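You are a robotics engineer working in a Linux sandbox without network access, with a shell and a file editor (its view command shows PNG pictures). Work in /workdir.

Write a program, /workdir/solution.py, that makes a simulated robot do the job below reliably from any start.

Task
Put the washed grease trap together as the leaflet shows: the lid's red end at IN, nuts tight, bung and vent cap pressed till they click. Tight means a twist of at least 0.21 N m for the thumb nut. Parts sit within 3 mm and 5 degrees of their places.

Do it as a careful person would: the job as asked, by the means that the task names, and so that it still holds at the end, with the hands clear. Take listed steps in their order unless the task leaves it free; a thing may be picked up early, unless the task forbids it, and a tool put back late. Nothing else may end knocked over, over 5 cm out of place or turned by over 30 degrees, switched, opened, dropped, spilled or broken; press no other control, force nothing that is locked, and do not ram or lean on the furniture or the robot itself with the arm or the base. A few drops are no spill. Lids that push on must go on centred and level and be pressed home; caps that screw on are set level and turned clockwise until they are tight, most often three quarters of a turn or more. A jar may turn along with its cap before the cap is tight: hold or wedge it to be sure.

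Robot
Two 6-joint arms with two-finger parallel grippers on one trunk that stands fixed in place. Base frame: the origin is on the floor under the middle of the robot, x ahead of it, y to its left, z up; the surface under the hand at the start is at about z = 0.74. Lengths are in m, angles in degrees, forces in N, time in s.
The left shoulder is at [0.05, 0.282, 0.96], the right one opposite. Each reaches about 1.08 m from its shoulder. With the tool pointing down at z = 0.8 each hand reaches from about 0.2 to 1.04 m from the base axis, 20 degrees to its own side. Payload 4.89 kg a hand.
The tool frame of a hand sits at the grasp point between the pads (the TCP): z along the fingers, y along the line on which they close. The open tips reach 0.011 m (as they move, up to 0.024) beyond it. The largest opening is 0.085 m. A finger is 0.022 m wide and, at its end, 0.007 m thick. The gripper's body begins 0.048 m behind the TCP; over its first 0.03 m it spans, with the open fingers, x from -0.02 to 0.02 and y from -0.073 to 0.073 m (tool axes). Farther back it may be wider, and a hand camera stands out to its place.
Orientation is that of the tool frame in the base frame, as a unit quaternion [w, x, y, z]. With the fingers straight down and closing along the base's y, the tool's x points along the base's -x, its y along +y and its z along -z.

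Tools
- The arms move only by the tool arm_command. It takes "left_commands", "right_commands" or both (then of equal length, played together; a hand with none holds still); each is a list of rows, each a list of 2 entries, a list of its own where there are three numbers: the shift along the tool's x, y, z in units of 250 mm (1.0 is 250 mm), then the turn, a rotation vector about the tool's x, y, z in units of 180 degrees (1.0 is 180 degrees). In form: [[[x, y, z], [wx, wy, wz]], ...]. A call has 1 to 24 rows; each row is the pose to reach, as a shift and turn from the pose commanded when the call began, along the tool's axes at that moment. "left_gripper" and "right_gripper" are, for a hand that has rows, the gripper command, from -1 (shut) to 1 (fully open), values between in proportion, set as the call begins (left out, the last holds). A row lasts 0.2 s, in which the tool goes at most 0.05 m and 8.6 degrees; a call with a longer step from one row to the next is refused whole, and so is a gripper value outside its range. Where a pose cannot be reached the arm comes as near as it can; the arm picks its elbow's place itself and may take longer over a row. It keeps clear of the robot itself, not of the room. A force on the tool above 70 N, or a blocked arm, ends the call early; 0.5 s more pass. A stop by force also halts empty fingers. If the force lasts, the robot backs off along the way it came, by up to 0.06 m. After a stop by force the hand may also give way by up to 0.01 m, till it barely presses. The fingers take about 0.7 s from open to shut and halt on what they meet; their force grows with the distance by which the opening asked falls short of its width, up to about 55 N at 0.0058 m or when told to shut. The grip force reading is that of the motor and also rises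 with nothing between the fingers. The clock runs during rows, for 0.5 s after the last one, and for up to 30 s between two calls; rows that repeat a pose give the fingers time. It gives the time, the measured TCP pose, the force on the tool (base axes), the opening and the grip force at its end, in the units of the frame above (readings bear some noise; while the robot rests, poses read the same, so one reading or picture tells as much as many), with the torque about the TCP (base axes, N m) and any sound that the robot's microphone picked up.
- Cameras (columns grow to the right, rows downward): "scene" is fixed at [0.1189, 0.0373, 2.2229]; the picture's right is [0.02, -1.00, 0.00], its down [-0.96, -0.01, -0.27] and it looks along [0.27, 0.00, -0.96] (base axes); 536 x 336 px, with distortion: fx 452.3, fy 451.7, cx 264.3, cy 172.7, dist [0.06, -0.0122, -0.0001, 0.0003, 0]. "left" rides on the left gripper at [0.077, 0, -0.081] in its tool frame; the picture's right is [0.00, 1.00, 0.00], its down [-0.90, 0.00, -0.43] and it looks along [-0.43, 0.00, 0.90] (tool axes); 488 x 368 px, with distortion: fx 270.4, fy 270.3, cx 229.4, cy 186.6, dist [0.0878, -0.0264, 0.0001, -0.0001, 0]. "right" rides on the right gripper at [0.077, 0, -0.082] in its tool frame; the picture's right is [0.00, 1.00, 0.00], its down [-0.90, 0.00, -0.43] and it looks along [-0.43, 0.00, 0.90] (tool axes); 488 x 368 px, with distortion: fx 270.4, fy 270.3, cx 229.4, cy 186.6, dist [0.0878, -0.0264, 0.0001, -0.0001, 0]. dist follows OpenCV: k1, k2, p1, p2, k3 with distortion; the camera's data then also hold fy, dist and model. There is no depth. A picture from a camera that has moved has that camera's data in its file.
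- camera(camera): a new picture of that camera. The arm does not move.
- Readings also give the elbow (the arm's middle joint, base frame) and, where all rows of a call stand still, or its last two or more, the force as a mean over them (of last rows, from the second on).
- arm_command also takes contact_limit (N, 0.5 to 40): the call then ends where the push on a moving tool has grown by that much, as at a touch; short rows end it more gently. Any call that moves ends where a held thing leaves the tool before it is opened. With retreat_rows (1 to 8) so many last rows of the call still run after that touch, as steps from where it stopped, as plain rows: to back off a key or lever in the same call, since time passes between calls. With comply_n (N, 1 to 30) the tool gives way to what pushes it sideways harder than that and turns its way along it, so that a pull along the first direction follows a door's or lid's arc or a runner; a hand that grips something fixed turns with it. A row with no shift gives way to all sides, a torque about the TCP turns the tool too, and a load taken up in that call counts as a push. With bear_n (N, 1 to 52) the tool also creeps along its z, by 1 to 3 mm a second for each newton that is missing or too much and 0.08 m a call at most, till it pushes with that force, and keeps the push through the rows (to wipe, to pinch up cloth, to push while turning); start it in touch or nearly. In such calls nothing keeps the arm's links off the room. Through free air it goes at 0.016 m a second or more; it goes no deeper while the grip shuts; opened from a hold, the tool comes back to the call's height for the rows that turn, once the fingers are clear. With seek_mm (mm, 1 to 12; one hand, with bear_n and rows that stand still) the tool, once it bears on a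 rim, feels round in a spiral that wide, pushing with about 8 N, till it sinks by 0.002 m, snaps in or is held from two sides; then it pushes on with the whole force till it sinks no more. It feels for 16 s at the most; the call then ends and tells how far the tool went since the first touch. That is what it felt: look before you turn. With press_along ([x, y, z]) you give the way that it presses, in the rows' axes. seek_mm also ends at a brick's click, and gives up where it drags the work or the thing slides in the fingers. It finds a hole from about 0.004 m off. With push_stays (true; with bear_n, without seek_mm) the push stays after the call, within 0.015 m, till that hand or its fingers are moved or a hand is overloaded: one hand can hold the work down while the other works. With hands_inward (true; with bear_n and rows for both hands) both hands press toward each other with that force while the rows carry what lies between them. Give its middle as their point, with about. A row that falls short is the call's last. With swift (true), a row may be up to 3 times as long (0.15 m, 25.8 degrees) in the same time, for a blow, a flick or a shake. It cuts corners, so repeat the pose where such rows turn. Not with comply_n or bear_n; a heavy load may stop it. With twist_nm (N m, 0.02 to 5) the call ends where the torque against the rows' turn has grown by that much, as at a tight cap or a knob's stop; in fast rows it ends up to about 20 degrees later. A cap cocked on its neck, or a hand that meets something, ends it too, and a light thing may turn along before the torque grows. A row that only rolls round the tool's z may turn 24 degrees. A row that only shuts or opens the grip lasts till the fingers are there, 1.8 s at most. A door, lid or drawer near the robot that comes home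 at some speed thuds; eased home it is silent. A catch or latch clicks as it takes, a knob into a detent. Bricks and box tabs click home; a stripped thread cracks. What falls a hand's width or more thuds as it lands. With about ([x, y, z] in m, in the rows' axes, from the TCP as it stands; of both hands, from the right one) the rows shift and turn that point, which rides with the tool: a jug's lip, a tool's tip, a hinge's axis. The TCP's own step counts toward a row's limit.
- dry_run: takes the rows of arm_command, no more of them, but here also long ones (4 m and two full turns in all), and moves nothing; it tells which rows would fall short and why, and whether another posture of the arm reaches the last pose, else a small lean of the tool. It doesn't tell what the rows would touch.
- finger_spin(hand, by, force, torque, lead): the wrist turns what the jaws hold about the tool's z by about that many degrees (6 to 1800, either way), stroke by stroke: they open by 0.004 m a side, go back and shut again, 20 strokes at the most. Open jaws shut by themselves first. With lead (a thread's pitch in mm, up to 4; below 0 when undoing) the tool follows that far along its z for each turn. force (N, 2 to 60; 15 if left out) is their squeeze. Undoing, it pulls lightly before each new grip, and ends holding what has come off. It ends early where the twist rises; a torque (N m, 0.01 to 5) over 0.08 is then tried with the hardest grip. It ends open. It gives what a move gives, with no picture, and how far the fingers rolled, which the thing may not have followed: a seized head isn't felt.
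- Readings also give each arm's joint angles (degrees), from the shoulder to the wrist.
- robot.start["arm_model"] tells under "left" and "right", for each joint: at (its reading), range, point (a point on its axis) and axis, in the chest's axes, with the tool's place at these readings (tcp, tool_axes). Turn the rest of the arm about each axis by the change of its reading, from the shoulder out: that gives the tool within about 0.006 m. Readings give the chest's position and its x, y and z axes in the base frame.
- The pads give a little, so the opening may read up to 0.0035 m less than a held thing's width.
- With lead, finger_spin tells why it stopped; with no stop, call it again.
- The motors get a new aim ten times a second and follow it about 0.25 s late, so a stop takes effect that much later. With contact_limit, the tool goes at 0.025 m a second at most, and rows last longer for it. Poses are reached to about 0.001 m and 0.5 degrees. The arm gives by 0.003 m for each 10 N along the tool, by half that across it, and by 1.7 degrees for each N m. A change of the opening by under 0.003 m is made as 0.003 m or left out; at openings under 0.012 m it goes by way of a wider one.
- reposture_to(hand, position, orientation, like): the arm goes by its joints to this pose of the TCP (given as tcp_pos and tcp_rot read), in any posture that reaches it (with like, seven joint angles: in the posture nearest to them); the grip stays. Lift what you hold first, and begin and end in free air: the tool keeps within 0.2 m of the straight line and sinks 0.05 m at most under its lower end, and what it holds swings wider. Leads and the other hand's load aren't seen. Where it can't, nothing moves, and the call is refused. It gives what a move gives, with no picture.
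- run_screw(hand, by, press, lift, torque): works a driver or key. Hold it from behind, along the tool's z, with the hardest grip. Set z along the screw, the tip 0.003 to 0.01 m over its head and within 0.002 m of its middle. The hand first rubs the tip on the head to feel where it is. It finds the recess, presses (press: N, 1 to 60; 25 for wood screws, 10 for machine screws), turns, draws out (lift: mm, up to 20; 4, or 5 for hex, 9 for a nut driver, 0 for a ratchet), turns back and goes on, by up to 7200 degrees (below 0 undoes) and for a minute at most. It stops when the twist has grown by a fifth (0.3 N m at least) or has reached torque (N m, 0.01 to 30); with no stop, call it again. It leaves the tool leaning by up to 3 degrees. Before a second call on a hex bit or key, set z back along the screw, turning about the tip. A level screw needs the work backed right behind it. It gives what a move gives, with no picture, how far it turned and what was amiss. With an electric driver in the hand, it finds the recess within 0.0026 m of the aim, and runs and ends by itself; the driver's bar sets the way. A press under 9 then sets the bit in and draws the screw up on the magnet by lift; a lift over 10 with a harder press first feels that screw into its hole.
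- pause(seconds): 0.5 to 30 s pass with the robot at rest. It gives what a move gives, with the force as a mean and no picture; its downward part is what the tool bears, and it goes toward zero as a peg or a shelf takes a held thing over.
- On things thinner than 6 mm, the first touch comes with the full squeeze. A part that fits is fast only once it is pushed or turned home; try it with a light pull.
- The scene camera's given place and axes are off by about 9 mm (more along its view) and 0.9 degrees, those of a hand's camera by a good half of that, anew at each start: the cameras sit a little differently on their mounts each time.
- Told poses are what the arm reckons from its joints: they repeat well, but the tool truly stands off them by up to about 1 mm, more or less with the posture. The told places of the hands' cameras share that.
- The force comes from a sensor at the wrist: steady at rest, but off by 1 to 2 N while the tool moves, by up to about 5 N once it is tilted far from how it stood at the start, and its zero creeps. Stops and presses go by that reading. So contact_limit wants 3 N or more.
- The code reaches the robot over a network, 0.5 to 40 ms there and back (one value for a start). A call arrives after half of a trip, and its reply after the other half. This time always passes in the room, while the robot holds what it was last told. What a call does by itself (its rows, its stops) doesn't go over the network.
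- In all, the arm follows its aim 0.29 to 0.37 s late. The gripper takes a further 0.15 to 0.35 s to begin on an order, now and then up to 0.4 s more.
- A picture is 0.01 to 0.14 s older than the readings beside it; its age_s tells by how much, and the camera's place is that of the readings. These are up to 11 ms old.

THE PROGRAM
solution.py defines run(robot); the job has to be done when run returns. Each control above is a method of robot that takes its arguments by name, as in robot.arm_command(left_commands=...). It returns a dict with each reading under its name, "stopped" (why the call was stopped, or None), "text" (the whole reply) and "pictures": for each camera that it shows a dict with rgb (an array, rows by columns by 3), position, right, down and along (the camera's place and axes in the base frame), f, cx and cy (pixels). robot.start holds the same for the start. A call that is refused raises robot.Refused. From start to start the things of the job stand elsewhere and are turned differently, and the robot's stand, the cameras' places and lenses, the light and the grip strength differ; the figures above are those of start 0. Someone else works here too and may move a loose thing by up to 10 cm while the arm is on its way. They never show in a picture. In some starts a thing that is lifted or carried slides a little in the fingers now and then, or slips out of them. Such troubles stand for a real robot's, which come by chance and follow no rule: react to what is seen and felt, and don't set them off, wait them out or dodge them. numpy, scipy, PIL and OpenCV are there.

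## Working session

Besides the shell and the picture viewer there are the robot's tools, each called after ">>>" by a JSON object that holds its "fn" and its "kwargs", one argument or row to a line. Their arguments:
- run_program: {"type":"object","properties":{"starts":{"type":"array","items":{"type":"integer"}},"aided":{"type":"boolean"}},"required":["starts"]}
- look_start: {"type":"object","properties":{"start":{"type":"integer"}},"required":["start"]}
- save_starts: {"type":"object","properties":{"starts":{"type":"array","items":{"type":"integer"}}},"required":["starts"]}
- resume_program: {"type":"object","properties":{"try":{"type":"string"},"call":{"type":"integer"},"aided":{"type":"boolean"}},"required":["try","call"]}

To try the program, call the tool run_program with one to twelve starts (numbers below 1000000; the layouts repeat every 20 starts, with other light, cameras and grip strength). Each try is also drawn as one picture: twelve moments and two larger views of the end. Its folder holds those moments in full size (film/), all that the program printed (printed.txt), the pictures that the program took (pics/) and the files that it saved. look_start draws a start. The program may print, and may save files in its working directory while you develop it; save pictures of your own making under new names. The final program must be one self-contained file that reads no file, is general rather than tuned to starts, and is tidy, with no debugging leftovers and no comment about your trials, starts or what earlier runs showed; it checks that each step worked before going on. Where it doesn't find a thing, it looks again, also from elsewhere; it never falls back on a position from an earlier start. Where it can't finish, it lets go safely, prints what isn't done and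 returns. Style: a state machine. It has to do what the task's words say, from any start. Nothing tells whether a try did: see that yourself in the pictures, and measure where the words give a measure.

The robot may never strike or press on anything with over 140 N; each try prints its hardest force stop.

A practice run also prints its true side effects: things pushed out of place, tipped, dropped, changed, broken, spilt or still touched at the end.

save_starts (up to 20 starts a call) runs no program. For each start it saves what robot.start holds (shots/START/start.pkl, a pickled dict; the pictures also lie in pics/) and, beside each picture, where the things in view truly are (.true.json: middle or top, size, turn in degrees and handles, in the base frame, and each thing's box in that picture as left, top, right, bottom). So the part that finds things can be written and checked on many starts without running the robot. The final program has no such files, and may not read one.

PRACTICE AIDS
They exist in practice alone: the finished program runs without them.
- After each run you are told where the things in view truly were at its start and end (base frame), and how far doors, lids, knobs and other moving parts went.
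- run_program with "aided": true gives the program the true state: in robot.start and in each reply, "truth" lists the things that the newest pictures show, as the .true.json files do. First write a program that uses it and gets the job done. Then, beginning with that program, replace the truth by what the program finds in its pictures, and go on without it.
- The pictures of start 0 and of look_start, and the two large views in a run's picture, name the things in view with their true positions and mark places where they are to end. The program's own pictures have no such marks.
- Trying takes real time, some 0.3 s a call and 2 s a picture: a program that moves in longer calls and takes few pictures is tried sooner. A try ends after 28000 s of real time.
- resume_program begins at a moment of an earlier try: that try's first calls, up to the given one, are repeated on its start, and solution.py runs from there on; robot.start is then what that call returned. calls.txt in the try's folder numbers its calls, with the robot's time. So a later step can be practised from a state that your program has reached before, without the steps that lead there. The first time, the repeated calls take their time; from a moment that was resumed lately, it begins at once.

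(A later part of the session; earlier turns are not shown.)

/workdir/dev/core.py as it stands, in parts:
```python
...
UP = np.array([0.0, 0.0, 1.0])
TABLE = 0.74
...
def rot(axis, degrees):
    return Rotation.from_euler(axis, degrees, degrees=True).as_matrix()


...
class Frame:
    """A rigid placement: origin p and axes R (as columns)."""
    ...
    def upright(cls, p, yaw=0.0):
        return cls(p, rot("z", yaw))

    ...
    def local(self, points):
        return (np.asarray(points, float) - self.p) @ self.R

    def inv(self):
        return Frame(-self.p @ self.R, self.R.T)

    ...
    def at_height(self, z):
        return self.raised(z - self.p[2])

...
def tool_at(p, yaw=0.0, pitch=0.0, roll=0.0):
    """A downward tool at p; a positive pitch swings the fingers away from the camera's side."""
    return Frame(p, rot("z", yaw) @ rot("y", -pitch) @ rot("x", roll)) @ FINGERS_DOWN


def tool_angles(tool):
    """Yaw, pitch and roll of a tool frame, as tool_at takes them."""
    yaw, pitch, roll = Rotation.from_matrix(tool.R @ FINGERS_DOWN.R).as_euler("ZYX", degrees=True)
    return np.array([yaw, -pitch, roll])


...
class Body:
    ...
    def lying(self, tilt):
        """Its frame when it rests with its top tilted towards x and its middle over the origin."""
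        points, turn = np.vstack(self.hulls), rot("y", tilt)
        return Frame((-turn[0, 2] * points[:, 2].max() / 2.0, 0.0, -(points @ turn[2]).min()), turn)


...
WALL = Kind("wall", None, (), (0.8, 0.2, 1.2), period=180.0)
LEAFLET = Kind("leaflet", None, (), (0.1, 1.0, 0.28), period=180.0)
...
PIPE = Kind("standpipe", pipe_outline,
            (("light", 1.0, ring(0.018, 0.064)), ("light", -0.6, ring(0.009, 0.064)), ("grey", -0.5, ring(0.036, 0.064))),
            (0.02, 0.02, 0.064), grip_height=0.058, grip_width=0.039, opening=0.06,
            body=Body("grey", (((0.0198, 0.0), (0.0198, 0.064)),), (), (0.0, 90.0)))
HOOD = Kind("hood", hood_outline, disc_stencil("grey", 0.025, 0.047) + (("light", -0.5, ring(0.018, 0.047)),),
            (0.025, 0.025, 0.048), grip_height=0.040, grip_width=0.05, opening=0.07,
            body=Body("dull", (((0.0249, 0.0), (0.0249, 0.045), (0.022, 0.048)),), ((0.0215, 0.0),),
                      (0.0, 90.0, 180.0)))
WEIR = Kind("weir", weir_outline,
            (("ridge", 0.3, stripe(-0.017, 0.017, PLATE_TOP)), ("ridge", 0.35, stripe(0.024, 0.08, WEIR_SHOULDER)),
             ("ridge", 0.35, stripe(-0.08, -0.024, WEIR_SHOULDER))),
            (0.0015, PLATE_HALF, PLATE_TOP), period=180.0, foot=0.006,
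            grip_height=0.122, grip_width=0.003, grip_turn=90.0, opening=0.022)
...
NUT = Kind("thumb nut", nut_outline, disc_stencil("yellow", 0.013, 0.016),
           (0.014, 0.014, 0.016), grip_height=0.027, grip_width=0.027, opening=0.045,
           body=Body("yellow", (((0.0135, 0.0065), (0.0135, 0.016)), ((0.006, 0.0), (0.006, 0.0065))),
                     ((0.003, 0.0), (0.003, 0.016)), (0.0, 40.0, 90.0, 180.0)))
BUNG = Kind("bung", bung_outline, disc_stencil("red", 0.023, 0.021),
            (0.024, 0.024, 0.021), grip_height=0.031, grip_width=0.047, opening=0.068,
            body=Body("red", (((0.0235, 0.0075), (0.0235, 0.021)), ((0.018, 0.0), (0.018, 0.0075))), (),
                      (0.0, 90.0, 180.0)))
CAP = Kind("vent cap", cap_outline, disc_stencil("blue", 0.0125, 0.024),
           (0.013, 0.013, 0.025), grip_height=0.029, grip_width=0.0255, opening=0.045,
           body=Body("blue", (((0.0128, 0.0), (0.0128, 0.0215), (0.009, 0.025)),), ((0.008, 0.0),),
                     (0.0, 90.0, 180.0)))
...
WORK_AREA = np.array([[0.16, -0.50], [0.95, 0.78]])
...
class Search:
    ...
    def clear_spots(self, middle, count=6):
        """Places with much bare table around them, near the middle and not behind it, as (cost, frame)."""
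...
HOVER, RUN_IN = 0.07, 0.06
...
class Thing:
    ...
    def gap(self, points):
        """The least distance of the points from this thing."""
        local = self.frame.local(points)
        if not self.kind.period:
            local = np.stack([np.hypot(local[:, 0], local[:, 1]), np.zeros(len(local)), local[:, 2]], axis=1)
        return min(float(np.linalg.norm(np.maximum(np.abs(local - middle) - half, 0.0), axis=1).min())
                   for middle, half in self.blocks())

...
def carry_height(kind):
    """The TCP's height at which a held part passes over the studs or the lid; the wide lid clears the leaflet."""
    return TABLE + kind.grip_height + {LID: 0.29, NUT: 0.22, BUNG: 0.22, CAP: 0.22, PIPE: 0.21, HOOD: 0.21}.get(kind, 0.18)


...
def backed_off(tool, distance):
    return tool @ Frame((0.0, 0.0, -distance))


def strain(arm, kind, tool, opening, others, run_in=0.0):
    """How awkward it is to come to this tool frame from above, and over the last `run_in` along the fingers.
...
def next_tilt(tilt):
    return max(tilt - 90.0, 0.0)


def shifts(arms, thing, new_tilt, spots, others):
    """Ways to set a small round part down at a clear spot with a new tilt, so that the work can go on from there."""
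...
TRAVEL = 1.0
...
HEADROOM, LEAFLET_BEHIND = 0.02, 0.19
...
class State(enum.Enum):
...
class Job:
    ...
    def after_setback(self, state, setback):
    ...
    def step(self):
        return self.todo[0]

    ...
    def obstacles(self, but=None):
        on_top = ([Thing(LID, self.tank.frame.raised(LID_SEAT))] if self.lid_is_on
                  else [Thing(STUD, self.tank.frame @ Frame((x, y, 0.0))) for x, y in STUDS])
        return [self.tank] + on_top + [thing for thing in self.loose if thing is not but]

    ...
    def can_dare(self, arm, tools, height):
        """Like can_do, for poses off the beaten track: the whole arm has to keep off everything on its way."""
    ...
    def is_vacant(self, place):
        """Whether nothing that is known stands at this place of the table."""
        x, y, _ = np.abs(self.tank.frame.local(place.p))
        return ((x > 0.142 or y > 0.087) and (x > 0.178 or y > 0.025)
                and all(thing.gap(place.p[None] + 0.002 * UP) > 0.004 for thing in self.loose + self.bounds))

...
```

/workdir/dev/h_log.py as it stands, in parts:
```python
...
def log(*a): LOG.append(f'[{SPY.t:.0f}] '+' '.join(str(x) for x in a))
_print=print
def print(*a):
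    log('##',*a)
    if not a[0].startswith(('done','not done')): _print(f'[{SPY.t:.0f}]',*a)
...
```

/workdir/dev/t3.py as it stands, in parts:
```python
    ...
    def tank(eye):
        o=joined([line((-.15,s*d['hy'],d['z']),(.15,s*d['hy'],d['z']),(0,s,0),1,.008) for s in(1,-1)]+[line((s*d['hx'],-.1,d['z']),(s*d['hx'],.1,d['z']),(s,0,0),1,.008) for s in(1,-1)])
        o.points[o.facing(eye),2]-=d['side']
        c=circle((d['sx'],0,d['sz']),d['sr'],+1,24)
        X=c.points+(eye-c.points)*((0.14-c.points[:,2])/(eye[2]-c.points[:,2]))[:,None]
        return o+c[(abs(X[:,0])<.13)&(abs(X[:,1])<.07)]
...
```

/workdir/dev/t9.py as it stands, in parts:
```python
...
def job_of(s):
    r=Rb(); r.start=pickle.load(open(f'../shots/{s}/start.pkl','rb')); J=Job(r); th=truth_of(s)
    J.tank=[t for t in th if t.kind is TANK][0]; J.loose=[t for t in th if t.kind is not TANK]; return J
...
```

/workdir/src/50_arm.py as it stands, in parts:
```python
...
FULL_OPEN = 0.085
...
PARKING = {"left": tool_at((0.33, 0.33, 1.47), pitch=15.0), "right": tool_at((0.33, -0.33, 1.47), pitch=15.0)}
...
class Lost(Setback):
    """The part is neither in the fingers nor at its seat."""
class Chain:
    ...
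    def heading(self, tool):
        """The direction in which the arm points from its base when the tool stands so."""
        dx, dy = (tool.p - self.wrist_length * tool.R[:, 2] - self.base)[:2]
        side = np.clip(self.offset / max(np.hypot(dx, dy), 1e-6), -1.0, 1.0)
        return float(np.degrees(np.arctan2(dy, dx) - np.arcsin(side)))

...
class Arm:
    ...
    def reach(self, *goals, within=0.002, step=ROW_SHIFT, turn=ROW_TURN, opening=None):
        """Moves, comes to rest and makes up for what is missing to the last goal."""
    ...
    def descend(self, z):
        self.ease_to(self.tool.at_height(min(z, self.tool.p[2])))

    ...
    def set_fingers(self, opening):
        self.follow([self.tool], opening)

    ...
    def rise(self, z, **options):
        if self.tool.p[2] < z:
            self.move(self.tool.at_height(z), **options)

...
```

```bash
cd /workdir; sed -n 371,720p src/70_job.py
```

```text
                if self.can_dare(shift.arm, entries, carry_height(kind)) \
                        and self.can_do(shift.arm, [shift.take, shift.put], carry_height(kind)):
                    self.make_shift(shift)
                    self.leads.insert(0, shift.result.frame)
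                    return State.EXAMINE
        raise Setback(f"neither hand can stand the {kind.name} up in the open")

    def make_shift(self, shift):
        arm, height = self.use(shift.arm), carry_height(self.step.kind)
        self.travel(backed_off(shift.take, RUN_IN), height, shift.opening)
        arm.ease_to(shift.take.raised(0.001))
        arm.reach(shift.take, within=0.001)
        self.close_on_part(shift.width)
        self.held, self.taken_at = shift.take.inv() @ self.thing.frame, arm.measured
        arm.move(shift.take.raised(0.005), backed_off(shift.take, RUN_IN), step=0.015)
        arm.rise(height, step=0.015)
        arm.reach(shift.put.at_height(height), step=0.03, turn=6.0)
        arm.descend(shift.put.p[2] + 0.02)
        arm.feel_down(shift.put.p[2] - 0.004, 3.0, 0.002)
        arm.set_fingers(shift.opening)
        self.held = None
        arm.move(arm.tool.raised(0.004), backed_off(arm.tool.raised(0.004), RUN_IN), step=0.02)

    def follow_tank(self, views):
        """Measures the tank, or the lid on it, anew; where it has been moved it is searched for."""
        kind, lift = (LID, LID_SEAT) if self.lid_is_on else (TANK, 0.0)
        last = self.tank.frame.raised(lift)
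        result = settle_on(views, kind, last)
        if result.score < 0.5:
            places = Search(views, last.p[:2] + [[-0.35], [0.35]], 0.004).places(kind, 0.4, 1, last.p[2])
            for _, frame in places:
                turn = 180.0 if kind is TANK and abs(wrap(frame.yaw - last.yaw)) > 90.0 else 0.0
                result = settle_on(views, kind, frame @ Frame.upright((0.0, 0.0, 0.0), turn))
        if result.score < 0.5:
            raise Setback("the tank is not where it was")
        self.tank.frame = result.frame.raised(-lift)

    # -- taking a part ----------------------------------------------------------------------------

    def next_step(self):
        self.setbacks, self.shifts, self.bad_plans, self.plan = 0, 0, [], None
        self.placed = self.clicked = False
        return State.APPROACH if self.todo else State.WITHDRAW

    def choose(self):
        """Picks the part, the hand and the grip for this step, and tells whether there is a way."""
        def cost(option):
            plan = option[0]
            failures = sum(bad.arm is plan.arm and abs(wrap(bad.yaw - plan.yaw)) < 30.0 for bad in self.bad_plans)
            return plan.cost + 3.0 * (plan.arm is not self.arm) + 10.0 * failures

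        things = [self.thing] if self.placed else self.waiting()
        options = [(plan, thing) for thing in things for arm in self.arms
                   for plan in plans(arm, thing, self.seat, self.obstacles(thing))]
        for plan, thing in sorted(options, key=cost)[:10]:
            if self.can_do(plan.arm, plan.way, carry_height(thing.kind)):
                self.plan, self.thing = plan, thing
                return True
        self.thing = things[0]
        return False

    def approach(self):
        kind = self.step.kind
        if not self.placed and not self.waiting():
            return State.SURVEY
        if not self.choose():
            if self.placed or not kind.body:
                raise Setback("neither hand can take it there")
            return State.STAND_UP
        arm = self.use(self.plan.arm)
        if kind is LID and not self.placed:
            self.travel(tool_at(self.seat.p, self.plan.release.yaw + self.plan.yaw - self.thing.frame.yaw)
                        .at_height(carry_height(LID)), opening=FULL_OPEN)
            self.follow_tank([arm.look()])
        self.travel(grip_on(self.thing, self.plan.yaw, self.plan.pitch).raised(HOVER), opening=kind.opening)
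        self.refind(arm.look())
        return State.GRIP

    def refind(self, view):
        """Measures the part from near, and turns the planned grip with it."""
        result = settle_on([view], self.thing.kind, self.thing.frame, (12, 8, 5, 3, 2))
        if result.score < (0.42 if self.setbacks else 0.55):
            raise Setback(f"the {self.thing.kind.name} is not where it was")
        self.plan.yaw += wrap(result.frame.yaw - self.thing.frame.yaw)
        self.thing.frame = result.frame

    def grip(self):
        arm, kind = self.arm, self.step.kind
        tool = grip_on(self.thing, self.plan.yaw, self.plan.pitch)
        arm.reach(tool.raised(kind.size[2] - kind.grip_height + 0.034), within=0.001)
        arm.descend(tool.p[2])
        arm.reach(tool)
        self.check_between_fingers()
        self.close_on_part(kind.grip_width)
        yaw = self.thing.frame.yaw if kind.period else self.plan.yaw
        if kind.period:
            yaw += wrap(2.0 * (self.plan.yaw - kind.grip_turn - yaw)) / 2.0
        self.held = arm.measured.inv() @ Frame.upright(self.thing.frame.p, yaw)
        self.held.p[1] = 0.0
        turn = self.plan.release.yaw - self.tank.frame.yaw + RESEAT_TURN * (self.placed and self.step.clicks)
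        self.target = Frame.upright(self.step.seat, 180.0 * round(turn / 180.0) if kind.period else turn)
        if not self.placed:
            self.taken_at = arm.measured
            self.loose.remove(self.thing)
        self.placed = False
        return State.CARRY

    def close_on_part(self, width):
        self.arm.grasp()
        if abs(self.arm.width - width) > 0.003:
            raise Setback("the fingers did not close on it")

    def check_between_fingers(self):
        result = settle_on([self.arm.look()], self.thing.kind, self.thing.frame, (8, 5, 3, 3))
        if result.score < 0.3:
            raise Setback(f"the {self.thing.kind.name} is not between the fingers")

    # -- setting it in ----------------------------------------------------------------------------

    def release_tool(self):
        """The tool frame that brings the part, as it is held, to its seat."""
        return self.tank.frame @ self.target @ self.held.inv()

    def carry(self):
        arm, kind = self.arm, self.step.kind
        height = carry_height(kind)
        arm.rise(height, step=0.015)
        above = self.release_tool().at_height(height)
        ways = [Frame(above.p, arm.tool.R), above] if kind is LID else [above]
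        arm.reach(*ways, step=0.03, turn=6.0)
        view = arm.look()
        self.measure_hold(view)
        if kind is not LID:
            view.hide(Thing(kind, view.tool @ self.held).corners())
            self.follow_tank([view])
        return State.INSERT

    def measure_hold(self, view):
        """Measures where the part sits in the hand, in case it has slid."""
        kind = self.step.kind
        if abs(self.arm.width - kind.grip_width) > 0.003:
            raise Lost("it is no longer in the fingers")
        plate = kind in (WEIR, BAFFLE)
        slack = {BASKET: leeway(0.001, 0.003, 0.004, 1.0, 0.5, 0.5), LID: leeway(0.002, 0.001, 0.004, 0.5, 1.0, 0.5)
                 }.get(kind, leeway(0.001, 0.003) if plate else leeway(0.001, 0.001, 0.004))
        fits = {slide: fit([view], kind.outline, (view.tool @ self.held).raised(-slide), slack, (9, 6, 4, 3, 2))
                for slide in ((0.0,) if plate else SLIDES)}
        result = fits[max(fits, key=lambda slide: fits[slide].score - 6.0 * slide)]
        if result.score > 0.5:
            self.held = view.tool.inv() @ result.frame

    def tool_height(self, foot):
        """The TCP's height at which the held part's foot is this high in the tank."""
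        return self.release_tool().p[2] + foot - self.step.seat[2]

    def foot_height(self):
        return self.arm.measured.p[2] - self.tool_height(0.0)

    def insert(self):
        arm, step = self.arm, self.step
        arm.sounds = ""
        free = self.enter_between_walls() if step.kind in (WEIR, BAFFLE, BASKET) else self.enter_by_pattern()
        bottom = step.seat[2]
        for _ in range(6):
            arm.feel_down(self.tool_height(bottom - 0.012), 7.0)
            if self.foot_height() < bottom + SEATED.get(step.kind, 1.0):
                break
            ease = 0.0003 * (arm.load - free)[0] * (1.0, 1.0, 0.0)
            if step.kind is BASKET and self.foot_height() < 0.07:
                ease = ease - 0.001 * self.tank.frame.R[:, 0]
            arm.move(arm.tool.shifted(ease + 0.003 * UP))
        else:
            raise Setback("it sticks on its way down")
        if step.press and abs(self.plan.pitch) < 5.0:
            arm.press(20.0, free, self.tool_height(bottom - 0.003))
            arm.back_off(0.0)
        self.clicked = "snap" in arm.sounds
        self.placed, self.excess = True, 0.0
        self.let_go()
        return State.TIGHTEN if step.kind is NUT else State.CHECK

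    def hold_over_entry(self, shift, gap, measure):
        """Holds the part `gap` over the rim that it has to pass, and gives the load that the hand then feels."""
        def aim():
            return self.release_tool().shifted(shift).at_height(self.tool_height(self.step.entry + gap))

        if measure:
            self.arm.reach(aim().at_height(max(aim().p[2], self.arm.tool.p[2])))
            self.arm.descend(aim().p[2])
            self.measure_hold(self.arm.look())
        self.arm.reach(aim(), within=0.0007)
        return self.arm.load

    def enter_between_walls(self):
        """Lowers a long part into the tank; the torque at a touch tells which of its ends is on the rim."""
        arm, step, axes = self.arm, self.step, self.tank.frame.R
        across, stride, last_side = 0.0, 0.002, 0.0
        for attempt in range(10):
            free = self.hold_over_entry(axes @ (step.lead_in, across, 0.0), HEADROOM, attempt == 0)
            if arm.feel_down(self.tool_height(step.entry - 0.008), 3.0, 0.002):
                arm.press(3.0, free, self.tool_height(step.entry - 0.008))
            if self.foot_height() < step.entry - 0.006:
                arm.feel_down(self.tool_height(step.inside - 0.003), 5.0)
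                if self.foot_height() < step.inside:
                    arm.reach(arm.tool.shifted(-step.lead_in * axes[:, 0]))
                    return free
                arm.press(3.0, free, self.tool_height(step.inside))
            side = np.sign((arm.load - free)[1] @ axes[:, 0])
            stride *= 0.6 if side == -last_side else 1.0
            across, last_side = across - side * stride, side
            arm.back_off(0.005)
        raise Setback("it does not go in")

    def enter_by_pattern(self):
        """Lowers a part onto its stub, studs or hole, and tries places around the aim if it does not drop in."""
        arm, step = self.arm, self.step
        for attempt, shift in enumerate(PROBE_PATTERN):
            shift = rot("z", tool_angles(arm.tool)[0]) @ shift
            free = self.hold_over_entry(shift, HEADROOM if attempt < 2 else 0.008, attempt in (0, 1, 5))
            if arm.feel_down(self.tool_height(step.inside - 0.003), 4.0, 0.002):
                arm.press(6.0, free, self.tool_height(step.inside))
            if self.foot_height() < step.inside:
                return free
            arm.back_off(0.005)
        raise Setback("it does not go in")

    def let_go(self):
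        self.arm.set_fingers(self.step.kind.release_opening)
        self.held = None
        self.arm.back_off(0.04)

    def come_over(self, point, opening, yaws, **options):
        """Brings the fingers of the working hand, if it can, to just over a point; gives the tool frame that meets it."""
        working = self.arm
        for arm, tool in touches(self.near_arms(), self.step.kind, point, opening, yaws, self.obstacles(), **options):
            hover = tool.raised(0.035)
            if self.can_do(arm, [tool], TRAVEL):
                if arm is working and np.linalg.norm((arm.tool.p - tool.p)[:2]) < 0.03 \
                        and abs(wrap(tool_angles(arm.tool)[0] - tool_angles(tool)[0])) < 20.0:
                    arm.rise(hover.p[2])
                    arm.reach(hover, opening=opening)
                else:
                    self.travel(hover, opening=opening)
                return tool
        raise Setback("neither hand can come down on it")

    def near_arms(self):
        return sorted(self.arms, key=lambda arm: arm is not self.arm)

    def tighten(self):
        """Grips the nut upright on its stud and turns it down until the twist rises."""
        nut = self.seat
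        tool = self.come_over(nut((0.0, 0.0, NUT.grip_height)), NUT.opening, np.arange(0.0, 360.0, 15.0),
                              pitches=(0.0,), offset=lambda *_: np.zeros(3))
        arm = self.arm
        result = fit([arm.look()], nut_outline, nut, leeway(0.002, 0.002, 0.002))
        tool = Frame((result.frame if result.score > 0.5 else nut)((0.0, 0.0, NUT.grip_height)), tool.R)
        arm.reach(tool.raised(0.016), within=0.0007)
        arm.feel_down(tool.p[2], 6.0)
        arm.set_fingers(0.0)
        if arm.width < NUT.grip_width - 0.004:
            arm.set_fingers(NUT.opening)
            raise Lost("the nut is not on its stud")
        for _ in range(4):
            stop = arm.spin(1080.0, NUT_TORQUE, NUT_PITCH_MM)
            if stop:
                break
        arm.set_fingers(NUT.opening)
        arm.move(arm.tool.raised(0.03))
        if "rose to the torque" not in (stop or ""):
            raise Setback(f"the nut did not come tight ({stop})")
        return State.CHECK

    def check(self):
        """Feels for the part's top with the finger tips, and presses a push fit home."""
        step = self.step
        top = self.seat.at_height(TABLE + step.top)
        yaws = self.tank.frame.yaw + step.kind.grip_turn + np.arange(0.0, 360.0, 180.0 if step.kind.period else 15.0)
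        tool = self.come_over(top.p, step.press_opening, yaws)
        arm = self.arm
        free, arm.sounds = arm.load, ""
        if not arm.feel_down(tool.p[2] - 0.006, 4.0):
            raise Lost(f"the {step.kind.name} is not at its seat")
        arm.press(step.press if step.press and not self.clicked else 4.0, free, tool.p[2] - 0.006)
        self.clicked = self.clicked or "snap" in arm.sounds
        self.excess = arm.measured.p[2] - tool.p[2]
        arm.back_off(0.03)
        if abs(self.excess) > HEIGHT_TOLERANCE:
            raise Setback(f"it stands {1000.0 * self.excess:.0f} mm over its seat")
        if step.clicks and not self.clicked:
            raise Setback("it has not clicked")
        print(f"done: {step.label}")
        self.todo.pop(0)
        return State.NEXT_STEP

    # -- setbacks and the end ---------------------------------------------------------------------

    def recover(self):
        if self.held is not None:
            again = self.failed_state is not State.STAND_UP and self.setbacks % 3 and self.setbacks < MOST_SETBACKS
            return State.CARRY if again else State.PUT_BACK
        if self.failed_state in (State.APPROACH, State.GRIP):
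            self.loose = [thing for thing in self.loose if thing is not self.thing]
        if self.failed_state in (State.GRIP, State.TIGHTEN, State.STAND_UP):
            self.arm.set_fingers(max(self.step.kind.opening, self.arm.width + 0.01))
        if self.failed_state is State.STAND_UP and self.arm.tool.p[2] < TABLE + 0.07:
            self.arm.move(backed_off(self.arm.tool, RUN_IN), step=0.02)
        self.arm.rise(TRAVEL, step=0.025)
        if self.setbacks >= MOST_SETBACKS:
            return State.WITHDRAW
        return State.FIND_TANK if self.tank is None else State.INSPECT if self.placed else State.SURVEY

    def inspect(self):
        """Measures the tank anew for a part that is at its seat but not home: it is tried again or taken out."""
        over = self.tank.frame((0.0, 0.0, RIM_TOP))
        tools = [self.arm.viewpoint(over, 0.27, yaw) for yaw in (-40.0, 40.0)]
        self.follow_tank([self.look_from(tool) for tool in tools if tool] or self.survey_views(self.arm))
        if self.step.kind is NUT:
            return State.TIGHTEN
        unclicked = self.step.clicks and not self.clicked
        if self.excess < HEIGHT_TOLERANCE and not unclicked or self.setbacks % 2:
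            return State.CHECK
        self.thing = Thing(self.step.kind, self.seat.raised(self.excess))
        self.excess = 0.0
        return State.APPROACH

    def put_back(self):
        """Sets the held part down where it was taken from."""
        arm, height = self.arm, carry_height(self.step.kind)
        arm.rise(height, step=0.015)
        arm.reach(Frame(arm.tool.p, self.taken_at.R), self.taken_at.at_height(height), self.taken_at.raised(0.045),
                  within=0.0007, step=0.03)
        for _ in range(2):
            arm.feel_down(self.taken_at.p[2] - 0.005, 5.0)
        self.let_go()
        return State.RECOVER

    def withdraw(self):
        if self.held is not None:
            self.arm.feel_down(TABLE + self.step.kind.grip_height - 0.005, 5.0)
            self.let_go()
        for arm in self.arms:
            self.park(arm)
        return State.END


def run(robot):
    Job(robot).run()
```

```bash
cd /workdir; cat dev/build.sh dev/h_log.py dev/h_res.py dev/x3.py dev/skip.py dev/t9.py dev/ed.py dev/common.py; ls dev
```

```text
#!/bin/bash
cd /workdir; cat src/*.py > solution.py; cp solution.py dev/core.py
for n in "$@"; do [ -f dev/$n.py ] && cat dev/$n.py >> solution.py || cat dev/h_$n.py >> solution.py; done
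python3 -c "import ast;ast.parse(open('solution.py').read())"

# ---- development logging ----
import pickle, time as _time, traceback
np.set_printoptions(precision=1,suppress=True,linewidth=170)
SKIP=globals().get('SKIP',())
class Spy:
    def __init__(s,r): s.r=r; s.start=r.start; s.Refused=r.Refused; s.t=0; s.truth=[]; s.pics=[]
    def __getattr__(s,n):
        f=getattr(s.r,n)
        def call(**k):
            o=f(**k); s.t=o.get('t',s.t)
            if n=='camera': s.truth=o.get('truth',[])
            if n=='dry_run': s.dry=o['text'][:200]
            if o.get('stopped') and 'as much as' not in o['stopped'] and n!='finger_spin': log('   STOP',o['stopped'][:150],o.get('heard',''))
            elif 'thud' in str(o.get('heard','')) or 'crack' in str(o.get('heard','')): log('   HEARD',o['heard'])
            return o
        return call
LOG=[]
def log(*a): LOG.append(f'[{SPY.t:.0f}] '+' '.join(str(x) for x in a))
_print=print
def print(*a):
    log('##',*a)
    if not a[0].startswith(('done','not done')): _print(f'[{SPY.t:.0f}]',*a)
TN={TANK:'grease trap tank',PIPE:'standpipe',HOOD:'pipe hood',WEIR:'weir plate',BAFFLE:'baffle plate',BASKET:'scrap basket',LID:'grease trap lid',NUT:'thumb nut',BUNG:'inspection bung',CAP:'vent cap'}
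_fit=fit
def fit(views,shape,frame,freedom,*a,**k):
    r=_fit(views,shape,frame,freedom,*a,**k)
    if JOB.verbose:
        kind=next((q for q in TN if q.outline is shape),None); e=''
        c=[t for t in SPY.truth if kind and t['name']==TN[kind]]
        if c:
            m=r.frame((0,0,kind.size[2]/2)); t=min(c,key=lambda t:np.linalg.norm(m-t['centre']))
            e=f"err {views[0].tool.R.T@(m-t['centre'])*1e3}"+(f" {wrap(2*(r.frame.yaw-t['yaw']))/2:.1f}" if kind.period else '')+(f" tilt {t['tilt']}" if t['tilt'] else '')
        log(f'   fit {shape.__name__[:-8]} {r.score:.2f}/{r.count} d={frame.local(r.frame.p)*1e3} {wrap(r.frame.yaw-frame.yaw):.1f}',e)
        views[0].fits=getattr(views[0],'fits',[])+[(shape.__name__,r.frame.p,r.frame.R)]
    return r
def _wrap(cls,name,after=None,before=None):
    f=getattr(cls,name)
    def g(s,*a,**k):
        if before: before(s,*a,**k)
        o=f(s,*a,**k)
        if after: after(s,o,*a,**k)
        return o
    setattr(cls,name,g)
def where(a):
    return f"{(JOB.tank.frame.local(a.measured.p)*1e3)} F={a.load[0]@JOB.tank.frame.R} T={a.load[1]@JOB.tank.frame.R*100}"
_wrap(Arm,'feel_down',lambda s,o,z,l,*a:log('   feel',o,where(s),f'aim {(z-TABLE)*1e3:.1f}') if JOB.tank and (o or JOB.now=='insert') else None)
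_wrap(Arm,'press',lambda s,o,f,*a:log('   press',f,where(s),s.sounds.strip()))
_wrap(Arm,'can_follow',lambda s,o,g:None if o else log('   dry run refuses',s.name,SPY.dry))
_wrap(Arm,'spin',lambda s,o,*a:log('   spin',s.reading.get('fingers rolled'),o,where(s)))
_wrap(Arm,'reach',lambda s,o,*g,**k:log('   reached',(s.measured.p-g[-1].p)*1e3) if 0 else None)
_hil=how_it_lies
def how_it_lies(views,kind,place):
    v=JOB.verbose; JOB.verbose=False; r,t=_hil(views,kind,place); JOB.verbose=v
    c=[q for q in SPY.truth if q['name']==TN[kind]]; e=''
    if c: q=min(c,key=lambda q:np.linalg.norm(r.frame.p-q['centre'])); e=f"err {(r.frame.p-q['centre'])[:2]*1e3} true tilt {q['tilt']} z {q['centre'][2]}"
    log(f'   lies {kind.name} {t} {r.score:.2f}/{r.count} at {r.frame.p*1e3} yaw {r.frame.yaw:.0f} views {len(views)}',e)
    views[0].lies=(kind.name,len(views),place.p,t,r.frame.p,r.frame.R)
    return r,t
_wrap(Job,'make_shift',before=lambda s,h:log('   shift',h.arm.name,tool_angles(h.take),tool_angles(h.put),h.result.frame.p*1e3,h.result.tilt,h.width))
def _look(s,o):
    o.state=JOB.now; o.hand=s.name; o.t=SPY.t; o.truth=SPY.truth; SPY.pics.append(o)
_wrap(Arm,'look',_look)
def _state(n):
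    def b(s): s.now=n; s.verbose=n not in('find_tank','survey'); log(n,s.step.label if s.todo and n=='approach' else '')
    return b
for _s in State:
    if _s is not State.END: _wrap(Job,_s.name.lower(),before=_state(_s.name.lower()))
_wrap(Job,'choose',lambda s,o:log('   plan',s.plan.arm.name,f'yaw {s.plan.yaw:.0f} pitch {s.plan.pitch} cost {s.plan.cost:.0f}') if o else log('   no plan'))
_wrap(Job,'survey',lambda s,o:log('   leads',[np.round(f.p*1e3).astype(int).tolist() for f in s.leads]))
_wrap(Job,'take_stock',lambda s,o,v:log('   stock',[(t.kind.name[:5],*np.round(t.frame.p[:2]*1e3).astype(int).tolist()) for t in s.loose]))
_wrap(Job,'calibrate',lambda s,o,a,*r:log('   mount',a.mount*([1e3]*3+[57.3]*3),o[0].p*1e3,round(o[0].yaw,1)))
def run(robot):
    global SPY,JOB
    SPY=Spy(robot); JOB=Job(SPY); JOB.verbose=False; JOB.now=''
    JOB.todo=[s for s in JOB.todo if not any(k in s.label for k in SKIP)]
    try: JOB.run()
    except Exception: _print(traceback.format_exc()[-900:])
    finally:
        open('log.txt','w').write('\n'.join(LOG)+'\n')
        out=[]
        for v in SPY.pics:
            d=dict(vars(v)); d['light']=cv2.imencode('.png',(255*d['light']**(1/GAMMA)+.5).astype(np.uint8))[1]; d['free']=cv2.imencode('.png',d['free'])[1]
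            for k in('told','tool'): d[k]=(d[k].p,d[k].R)
            out.append(d)
        pickle.dump(out,open('views.pkl','wb'))
# resume harness: builds the Job from truth; define go(J) in the next file
def run(robot):
    global SPY,JOB
    SPY=Spy(robot); JOB=Job(SPY); JOB.verbose=True; JOB.now=''
    for a in JOB.arms: a.camera_in_tool=CAMERA_IN_TOOL if 0 else a.camera_in_tool
    try: go(JOB)
    except Exception: _print(traceback.format_exc()[-500:])
    finally:
        open('log.txt','w').write('\n'.join(LOG)+'\n')
        out=[]
        for v in SPY.pics:
            d=dict(vars(v)); d['light']=cv2.imencode('.png',(255*d['light']**(1/GAMMA)+.5).astype(np.uint8))[1]; d['free']=cv2.imencode('.png',d['free'])[1]
            for k in('told','tool'): d[k]=(d[k].p,d[k].R)
            out.append(d)
        pickle.dump(out,open('views.pkl','wb'))
def machine(J,state,until):
    while state not in until:
        try: state=getattr(J,state.name.lower())()
        except (Setback,J.robot.Refused) as e: print(f'{J.step.kind.name}: {e}'); state=J.after_setback(state,e)
    return state
def go(J):
    J.todo=[s for s in STEPS if s.kind in(LID,CAP) or s.kind is NUT and s.seat[0]>0]
    machine(J,State.FIND_TANK,(State.WITHDRAW,))
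    a=J.arm; top=J.tank.frame@Frame(STEPS[-1].seat); yaw0=a.chain.heading(a.tool); rng=np.random.default_rng(1); res=''
    c=top((0,0,CAP.grip_height)); yaw=yaw0
    for k in range(22):
        t=tool_at(c,yaw0); a.reach(t.raised(.03),opening=CAP.opening); a.reach(t,within=.001); free=a.load; a.grasp()
        try: a.follow([t.raised(z) for z in (.004,.008,.012,.016,.02)],lag=np.inf)
        except Setback as e: log('pull',e)
        a.reach(t.raised(.005)); w=a.width
        ang=rng.uniform(0,360); d=rng.choice([0,.001,.002,.003]); turn=rng.uniform(-25,25)
        u=tool_at(c+J.tank.frame.R@rot('z',ang)[:,0]*d,yaw0+turn)
        a.reach(u.raised(.005)); side=(a.load-free)[0]@J.tank.frame.R; a.sounds=''
        a.feel_down(u.p[2]-.006,4.); a.press(8.,free,u.p[2]-.006); a.back_off(0.); a.set_fingers(CAP.opening); a.move(u.raised(.04)); early='snap' in a.sounds
        f=tool_at(top.at_height(TABLE+.170).p+.0245*UP,yaw0); a.reach(f.raised(.012),opening=0.); free=a.load
        a.feel_down(f.p[2]-.006,4.); z0=a.measured.p[2]; a.press(40.,free,f.p[2]-.006); F=(a.load-free)[0][2]; z1=a.measured.p[2]; a.back_off(.03)
        a.look(); T={t['name']:t for t in SPY.truth}; q=T.get('vent cap',{}); l=T.get('grease trap lid',{})
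        log('TRIAL',k,'snap' in a.sounds,early,f'd {d*1e3:.0f} ang {ang:.0f} side {side[:2]} w {w*1e3:.0f} F {F:.0f} z {(z0-TABLE)*1e3:.1f} {(z1-TABLE)*1e3:.1f}',q.get('centre'),q.get('tilt'),wrap(q.get('yaw',0)-l.get('yaw',0)))
        res+='+' if 'snap' in a.sounds else '-'
    _print(res)
SKIP=('nut 3','nut 4')
from common import *
import json,time
TN={'grease trap tank':TANK,'baffle holder':RACK,'standpipe':PIPE,'pipe hood':HOOD,'weir plate':WEIR,'baffle plate':BAFFLE,'scrap basket':BASKET,'grease trap lid':LID,'thumb nut':NUT,'inspection bung':BUNG,'vent cap':CAP}
class Rb: pass
def truth_of(s):
    th=[];seen=[]
    for c in('scene','left','right'):
        j=json.load(open(f'../shots/{s}/pics/000_{c}.true.json')); j=j if isinstance(j,list) else j['things']
        for t in j:
            if t['name'] in TN and t['centre'] not in seen: seen.append(t['centre']); k=TN[t['name']]; th.append(Thing(k,Frame.upright(t['centre'][:2]+[TABLE+k.foot],t['yaw'])))
    return th
def job_of(s):
    r=Rb(); r.start=pickle.load(open(f'../shots/{s}/start.pkl','rb')); J=Job(r); th=truth_of(s)
    J.tank=[t for t in th if t.kind is TANK][0]; J.loose=[t for t in th if t.kind is not TANK]; return J
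if __name__=='__main__':
  for s in map(int,sys.argv[1:]):
    J=job_of(s); o=[]; t0=time.time()
    while J.todo:
        st=J.step; k=st.kind; e=k.name[-4:]+':'
        ts=[t for t in J.loose if t.kind is k]
        op=sorted([(p,t) for t in ts for a in J.arms for p in plans(a,t,J.seat,J.obstacles(t))],key=lambda x:x[0].cost)
        if not ts: e+='?'
        elif not op: e+='FAIL'
        else:
            p,t=op[0]; J.loose.remove(t); cross=t.frame.p[1]*(1 if p.arm.name=='left' else -1)<-0.12
            e+=f"{p.arm.name[0]}{int(p.pitch) or ''}({p.cost:.0f})"
            if cross:
                alt=[q for q,u in op if u is t and q.arm is not p.arm]
                e+=f"X{np.round(t.frame.p[:2],2).tolist()}"+(f"alt{alt[0].pitch:.0f}({alt[0].cost:.0f})" if alt else 'NOALT')
        o.append(e); J.todo.pop(0)
    print(s,' '.join(o),f'{time.time()-t0:.0f}s',flush=True)
import os
os.chdir('/workdir')
H='src/10_head.py';V='src/20_view.py';K='src/30_parts.py';S='src/40_search.py';A='src/50_arm.py';P='src/60_plan.py';J='src/70_job.py';L='dev/h_log.py'
def sub(p,old,new,cnt=1):
    s=open(p).read(); assert s.count(old)>=1,(p,old[:70]); open(p,'w').write(s.replace(old,new,cnt))
def between(p,a,b,new):
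    s=open(p).read(); i=s.index(a); j=s.index(b,i); open(p,'w').write(s[:i]+new+s[j:])
import sys,glob,pickle
sys.path.insert(0,'/workdir/dev')
from core import *
def datasets(only=None):
    for f in sorted(glob.glob('/workdir/runs/00[45]_*/data.pkl')):
        s=int(f.split('start')[1].split('/')[0])
        if only and s not in only: continue
        yield s,pickle.load(open(f,'rb'))
def meas(e):
    w,x,y,z=e['rot']; return Frame(e['tcp'],Rotation.from_quat([x,y,z,w]).as_matrix())
def told_mount(D,h):
    ms=[meas(e).inv()@View.told_place(e['pic']) for e in D['data'] if e['hand']==h]
    return Frame(np.mean([m.p for m in ms],0),Rotation.from_matrix([m.R for m in ms]).mean().as_matrix()),ms
def views(D,mounts,tag,hand=None):
    out=[]
    for e in D['data']:
        if (e['tag']==tag or e['tag'].startswith(tag+'#')) and hand in(None,e['hand']):
            tm=D.setdefault('tm'+e['hand'],None) or told_mount(D,e['hand'])[0]; D['tm'+e['hand']]=tm
            v=View(e['pic'],mounts[e['hand']],View.told_place(e['pic'])@tm.inv(),e['width']); v.e=e; out.append(v)
    return out
def true(D,name,k=0):
    t=D['truth'][name][k]; return Frame.upright(t['centre'][:2]+[TABLE],t['yaw'])
def draw(v,items,sc=2,crop=None,showmask=True):
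    im=cv2.resize(np.clip(255*v.light**0.38,0,255).astype(np.uint8),None,fx=sc,fy=sc,interpolation=cv2.INTER_CUBIC)
    if showmask:
        c,_=cv2.findContours(cv2.resize(v.free,None,fx=sc,fy=sc,interpolation=0),cv2.RETR_LIST,1); cv2.drawContours(im,c,-1,(255,0,255),1)
    allp=[]
    for shape,frame in items:
        m=match(v,shape,frame,2); uv=v.project(frame(m.points)); ok=(abs(m.misses(frame))<1)&(m.weights>0.3); allp.append(uv)
        for p,o in zip(uv,ok): cv2.circle(im,tuple(np.round(((p+.5)*sc-.5)*16).astype(int)),14,(0,255,0) if o else (255,0,0),-1,cv2.LINE_AA,4)
    if crop:
        P=np.vstack(allp); c=((P.min(0)+P.max(0))/2*sc) if len(P) else np.array(im.shape[1::-1])/2
        im=cv2.getRectSubPix(im,crop,tuple(map(float,np.round(c))))
    return im[::-1,::-1].copy()
def sheet(ims,cols,out='/workdir/dev/a.png'):
    ims=list(ims)
    while len(ims)%cols: ims.append(ims[0]*0)
    cv2.imwrite(out,np.vstack([np.hstack(ims[k:k+cols]) for k in range(0,len(ims),cols)])[...,::-1])
np.set_printoptions(precision=2,suppress=True,linewidth=170)
def load(run):
    out=[]
    for d in pickle.load(open(f'/workdir/runs/{run}/views.pkl','rb')):
        v=View.__new__(View); v.__dict__.update(d)
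        old=d['light'].ndim==3
        v.light=((d['light'] if old else cv2.imdecode(d['light'],1)).astype(np.float32)/255)**GAMMA
        if not old: v.free=cv2.imdecode(d['free'],0)
        v.told=Frame(*d['told']); v.tool=Frame(*d['tool']); out.append(v)
    return out
def fits_of(v): return [(globals()[n],Frame(p,R)) for n,p,R in getattr(v,'fits',[])]
def unmask(v,margin=3):
    v.free=np.zeros(v.light.shape[:2],np.uint8); v.free[3:-3,3:-3]=1
    for piece in finger_hulls(v.width): v.hide(v.tool(piece),margin)
    return v
a.png
b.png
ba.py
ba0.py
build.sh
c.png
cal.py
common.py
core.py
dump.py
ed.py
g0.py
g1.py
h_collect.py
h_drop.py
h_exp1.py
h_exp2.py
h_exp3.py
h_exp4.py
h_exp5.py
h_log.py
h_res.py
hx.py
lg.py
lib0.py
lies.py
mounts.pkl
py
s1.py
s2.py
s3.py
s4.py
s5.py
sheet.py
sheet0.png
sheet12.png
sheet16.png
sheet4.png
sheet8.png
skip.py
t1.py
t10.py
t11.py
t12.py
t13.py
t14.py
t15.py
t16.py
t17.py
t18.py
t2.py
t20.py
t3.py
t4.py
t5.py
t6.py
t7.py
t8.py
t9.py
tab.py
v0.py
x1.py
x2.py
x3.py
x_drop.py
```

```bash
cd /workdir; cat > dev/t21.py <<'E'
from t9 import *
def spots_of(J,left):
    class S(Search):
        def __init__(s):
            s.pixel=.004; s.x,s.y=np.meshgrid(*(np.arange(l,h,.004) for l,h in WORK_AREA.T),indexing='ij')
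        @property
        def bare(s):
            P=np.stack([s.x,s.y,s.x*0+TABLE],-1); m=J.tank.frame.p
            b=(s.x>m[0]-.28)&(s.y<left)&(s.x<m[0]+.2)&(s.y>m[1]-.6)
            for t in [J.tank]+J.loose:
                b&=~(np.abs(t.frame.local(P)[...,:2])<np.array(t.kind.size[:2])+.01+.15*t.kind.size[2]).all(-1)
            return b
    return S().clear_spots(J.tank.frame.p)
def dare(J,arm,tools,h):
    J.can_do=lambda *a:True
    for a in J.arms: a.tool=PARKING[a.name]
    return J.can_dare(arm,tools,h)
if __name__=='__main__':
  rng=np.random.default_rng(int(sys.argv[1]))
  for s in map(int,sys.argv[2:]):
    for kind in (PIPE,HOOD,NUT,BUNG,CAP):
        J=job_of(s); m=J.tank.frame.p; left=m[1]+.48
        src=[t for t in J.loose if t.kind is kind]
        if not src: continue
        while J.step.kind is not kind:
            ts=[t for t in J.loose if t.kind is J.step.kind]
            if ts: J.loose.remove(ts[0])
            J.todo.pop(0)
        if J.lid_is_on: pass
        src=[t for t in J.loose if t.kind is kind][0]; J.loose.remove(src)
        J.bounds=[Thing(WALL,Frame((m[0],left+WALL.size[1],TABLE))),Thing(LEAFLET,Frame(m+(LEAFLET_BEHIND+LEAFLET.size[0],0,0)))]
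        while 1:
            p=src.frame.p+rot('z',rng.uniform(0,360))[:,0]*rng.uniform(.03,.2)
            r=max(kind.size[0],kind.size[2]/2)
            if p[0]>m[0]-.27 and all(t.gap(p[None]+.02*UP)>r for t in J.obstacles()+J.bounds) and J.is_vacant(Frame(p)): break
        tilt=rng.choice(kind.body.tilts[1:]); th=Thing(kind,Frame.upright(p,rng.uniform(0,360)),tilt)
        o=f'{s} {kind.name:9s} {np.round(J.tank.frame.local(p)[:2]*100)} {tilt:.0f}: '; t0=time.time()
        J.loose.append(th); J.spots=spots_of(J,left); J.loose.remove(th)
        for k in range(5):
            if not th.tilt: o+='OK'; break
            got=None
            for t in sorted({next_tilt(th.tilt),th.tilt}):
                for sh in shifts(J.arms,th,t,J.spots,J.obstacles()+J.bounds):
                    if dare(J,sh.arm,[backed_off(x,RUN_IN) for x in (sh.take,sh.put)],carry_height(kind)): got=sh; break
                if got: break
            if not got: o+='FAIL'; break
            a=got.take.inv()@th.frame@kind.body.lying(th.tilt); b=got.put.inv()@got.result.frame@kind.body.lying(got.result.tilt)
            err=max(np.linalg.norm(a.p-b.p),np.linalg.norm(a.R[:,2]-b.R[:,2]))
            o+=f"{got.arm.name[0]}{tool_angles(got.take)[1]:.0f}>{tool_angles(got.put)[1]:.0f}={got.result.tilt:.0f}{'e' if got.width==kind.size[2] else ''}{' ERR%.3f'%err if err>1e-4 else ''} "
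            th=got.result
        print(o,f'{time.time()-t0:.0f}s',flush=True)
E
dev/build.sh log; (dev/py /workdir/dev/t21.py 1 0 1 2 3 4 5 > /tmp/o1 2>&1 &  dev/py /workdir/dev/t21.py 2 6 7 8 9 10 11 > /tmp/o2 2>&1; wait); cat /tmp/o1 /tmp/o2
```

```text
0 standpipe [ 20. -17.] 90: r-0>-0=90e r-50>40=0 OK 3s
0 hood      [ 31. -24.] 90: l30>-60=0 OK 1s
0 thumb nut [-22. -18.] 90: l30>-60=0 OK 1s
0 bung      [17. -7.] 90: FAIL 1s
0 vent cap  [  2. -11.] 180: l40>-50=90 r40>-50=0 OK 2s
1 standpipe [ 52. -24.] 90: r-50>40=0 OK 1s
1 hood      [ 24. -18.] 90: r-10>-10=90e r-50>40=0 OK 3s
1 thumb nut [-17. -23.] 90: l40>-50=0 OK 1s
1 bung      [ 16. -20.] 180: l40>-50=90 r-50>40=0 OK 3s
1 vent cap  [ 34. -21.] 180: l40>-50=90 r-50>40=0 OK 2s
2 standpipe [ 21. -15.] 90: r30>-60=0 OK 1s
2 hood      [52. -3.] 90: r-0>-0=90 r30>-60=0 OK 3s
2 thumb nut [-15. -21.] 90: r30>-60=0 OK 1s
2 bung      [ 29. -12.] 180: r-50>40=90 r-50>40=0 OK 3s
2 vent cap  [ 29. -14.] 90: l-50>40=0 OK 1s
3 standpipe [ 12. -13.] 90: r30>30=90e l40>-50=0 OK 3s
3 hood      [ 37. -13.] 180: l-50>40=90 r-50>40=0 OK 3s
3 thumb nut [-24. -19.] 90: l-10>-10=90 r30>-60=0 OK 3s
3 bung      [ 20. -25.] 90: l-50>40=0 OK 1s
3 vent cap  [ 11. -16.] 180: r40>-50=90 r40>-50=0 OK 2s
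4 standpipe [ 37. -19.] 90: l40>-50=0 OK 1s
4 hood      [ 22. -10.] 90: r10>10=90 r-50>40=0 OK 3s
4 thumb nut [-20. -23.] 40: r20>-20=0 OK 1s
4 bung      [ 30. -13.] 180: l-50>40=90 l40>-50=0 OK 3s
4 vent cap  [ 37. -23.] 180: l-50>40=90 l-50>40=0 OK 2s
5 standpipe [ 45. -11.] 90: r-50>40=0 OK 1s
5 hood      [ 42. -26.] 90: l40>-50=0 OK 1s
5 thumb nut [-33. -27.] 180: l-60>30=90 r30>-60=0 OK 2s
5 bung      [ 19. -19.] 180: l-50>40=90 l-20>-20=90 l-10>-10=90 l30>-60=0 OK 10s
5 vent cap  [ 33. -17.] 90: r-50>40=0 OK 1s
6 standpipe [ 38. -29.] 90: r-50>40=0 OK 1s
6 hood      [ 49. -21.] 90: l40>-50=0 OK 1s
6 thumb nut [ -7. -20.] 40: FAIL 1s
6 bung      [  7. -23.] 90: r40>-50=0 OK 1s
6 vent cap  [32. -5.] 90: r-20>-20=90 l30>-60=0 OK 2s
7 standpipe [ -7. -22.] 90: l10>10=90e l-50>40=0 OK 3s
7 hood      [-21. -32.] 180: l40>-50=90 r40>-50=0 OK 3s
7 thumb nut [-20.   3.] 40: FAIL 1s
7 bung      [-24.  -4.] 180: r40>-50=90 l-10>-10=90 l-10>-10=90 l-10>-10=90 l-10>-10=90  10s
7 vent cap  [-25. -32.] 90: r-50>40=0 OK 1s
8 standpipe [ 57. -24.] 90: l40>-50=0 OK 1s
8 hood      [ 33. -15.] 90: r40>-50=0 OK 1s
8 thumb nut [-13. -18.] 40: r-0>40=0 OK 1s
8 bung      [ 30. -17.] 180: l-50>40=90 r30>-60=0 OK 3s
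8 vent cap  [ 13. -16.] 180: r40>-50=90 r40>-50=0 OK 2s
9 standpipe [25. 28.] 90: l40>-50=0 OK 1s
9 hood      [ 8. 24.] 180: r40>-50=90 r40>-50=0 OK 3s
9 thumb nut [ 24. -17.] 180: l-60>30=90 r-50>40=0 OK 2s
9 bung      [19. 15.] 180: r40>-50=90 l40>-50=0 OK 2s
9 vent cap  [ 3. 23.] 90: r-10>-10=90 l30>-60=0 OK 2s
10 standpipe [52. -1.] 90: r-50>40=0 OK 1s
10 hood      [ 26. -26.] 90: l-50>40=0 OK 1s
10 thumb nut [-25.  -7.] 40: l10>-30=0 OK 1s
10 bung      [  1. -18.] 90: l40>-50=0 OK 1s
10 vent cap  [ 12. -19.] 180: l40>-50=90 l30>-60=0 OK 2s
11 standpipe [-42.  21.] 90: l20>20=90 l30>-60=0 OK 2s
11 hood      [-32.   5.] 90: l10>10=90e l40>-50=0 OK 3s
11 thumb nut [-0. 21.] 90: FAIL 1s
11 bung      [-7. 26.] 90: r40>-50=0 OK 1s
11 vent cap  [-14.  17.] 180: r40>-50=90 l-50>40=0 OK 2s
```

```bash
cd /workdir
cat > dev/x4.py <<'E'
UNTIL=WEIR
def toss(J,rng):
    a=J.arm; k=J.step.kind; a.rise(TRAVEL,step=.03); m=J.tank.frame.p
    for n in range(400):
        p=J.taken_at.p+rot('z',rng.uniform(0,360))[:,0]*rng.uniform(0,.12+n*.0005); p[2]=TABLE+rng.uniform(.06,.12)
        t=tool_at(p,a.chain.heading(tool_at(p))+rng.uniform(-120,120),rng.choice([-60,-50,45,35]))
        if not m[0]-.17<p[0]<m[0]+.1 or min(o.gap(np.array([[p[0],p[1],TABLE+.002]])) for o in J.obstacles()+J.bounds)<.04: continue
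        if np.isfinite(strain(a,k,t,FULL_OPEN,J.obstacles()+J.bounds)) and J.can_dare(a,[t],TRAVEL): break
    else: log('no toss'); return
    a.reach(t.at_height(TRAVEL)); a.descend(t.p[2]); a.set_fingers(FULL_OPEN); log('TOSS',k.name,p*1e3,tool_angles(t))
    raise Lost('tossed')
def go(J):
    rng=np.random.default_rng(int(J.robot.start['pictures']['left']['f']*1e4))
    tossed=set(); state=State.FIND_TANK
    while state is not State.END:
        if state is State.NEXT_STEP and J.todo and J.step.kind is UNTIL: state=State.WITHDRAW
        try:
            if state is State.CARRY and J.step.kind.body and J.step.kind not in tossed:
                tossed.add(J.step.kind); toss(J,rng)
            state=getattr(J,state.name.lower())()
        except (Setback,J.robot.Refused) as e:
            (log if 'tossed' in str(e) else print)(f'{J.step.kind.name if J.todo else ""}: {e}'); state=J.after_setback(state,e)
    _print('left',len(J.todo))
E
dev/build.sh log res x4
```

```text
(no output)
```

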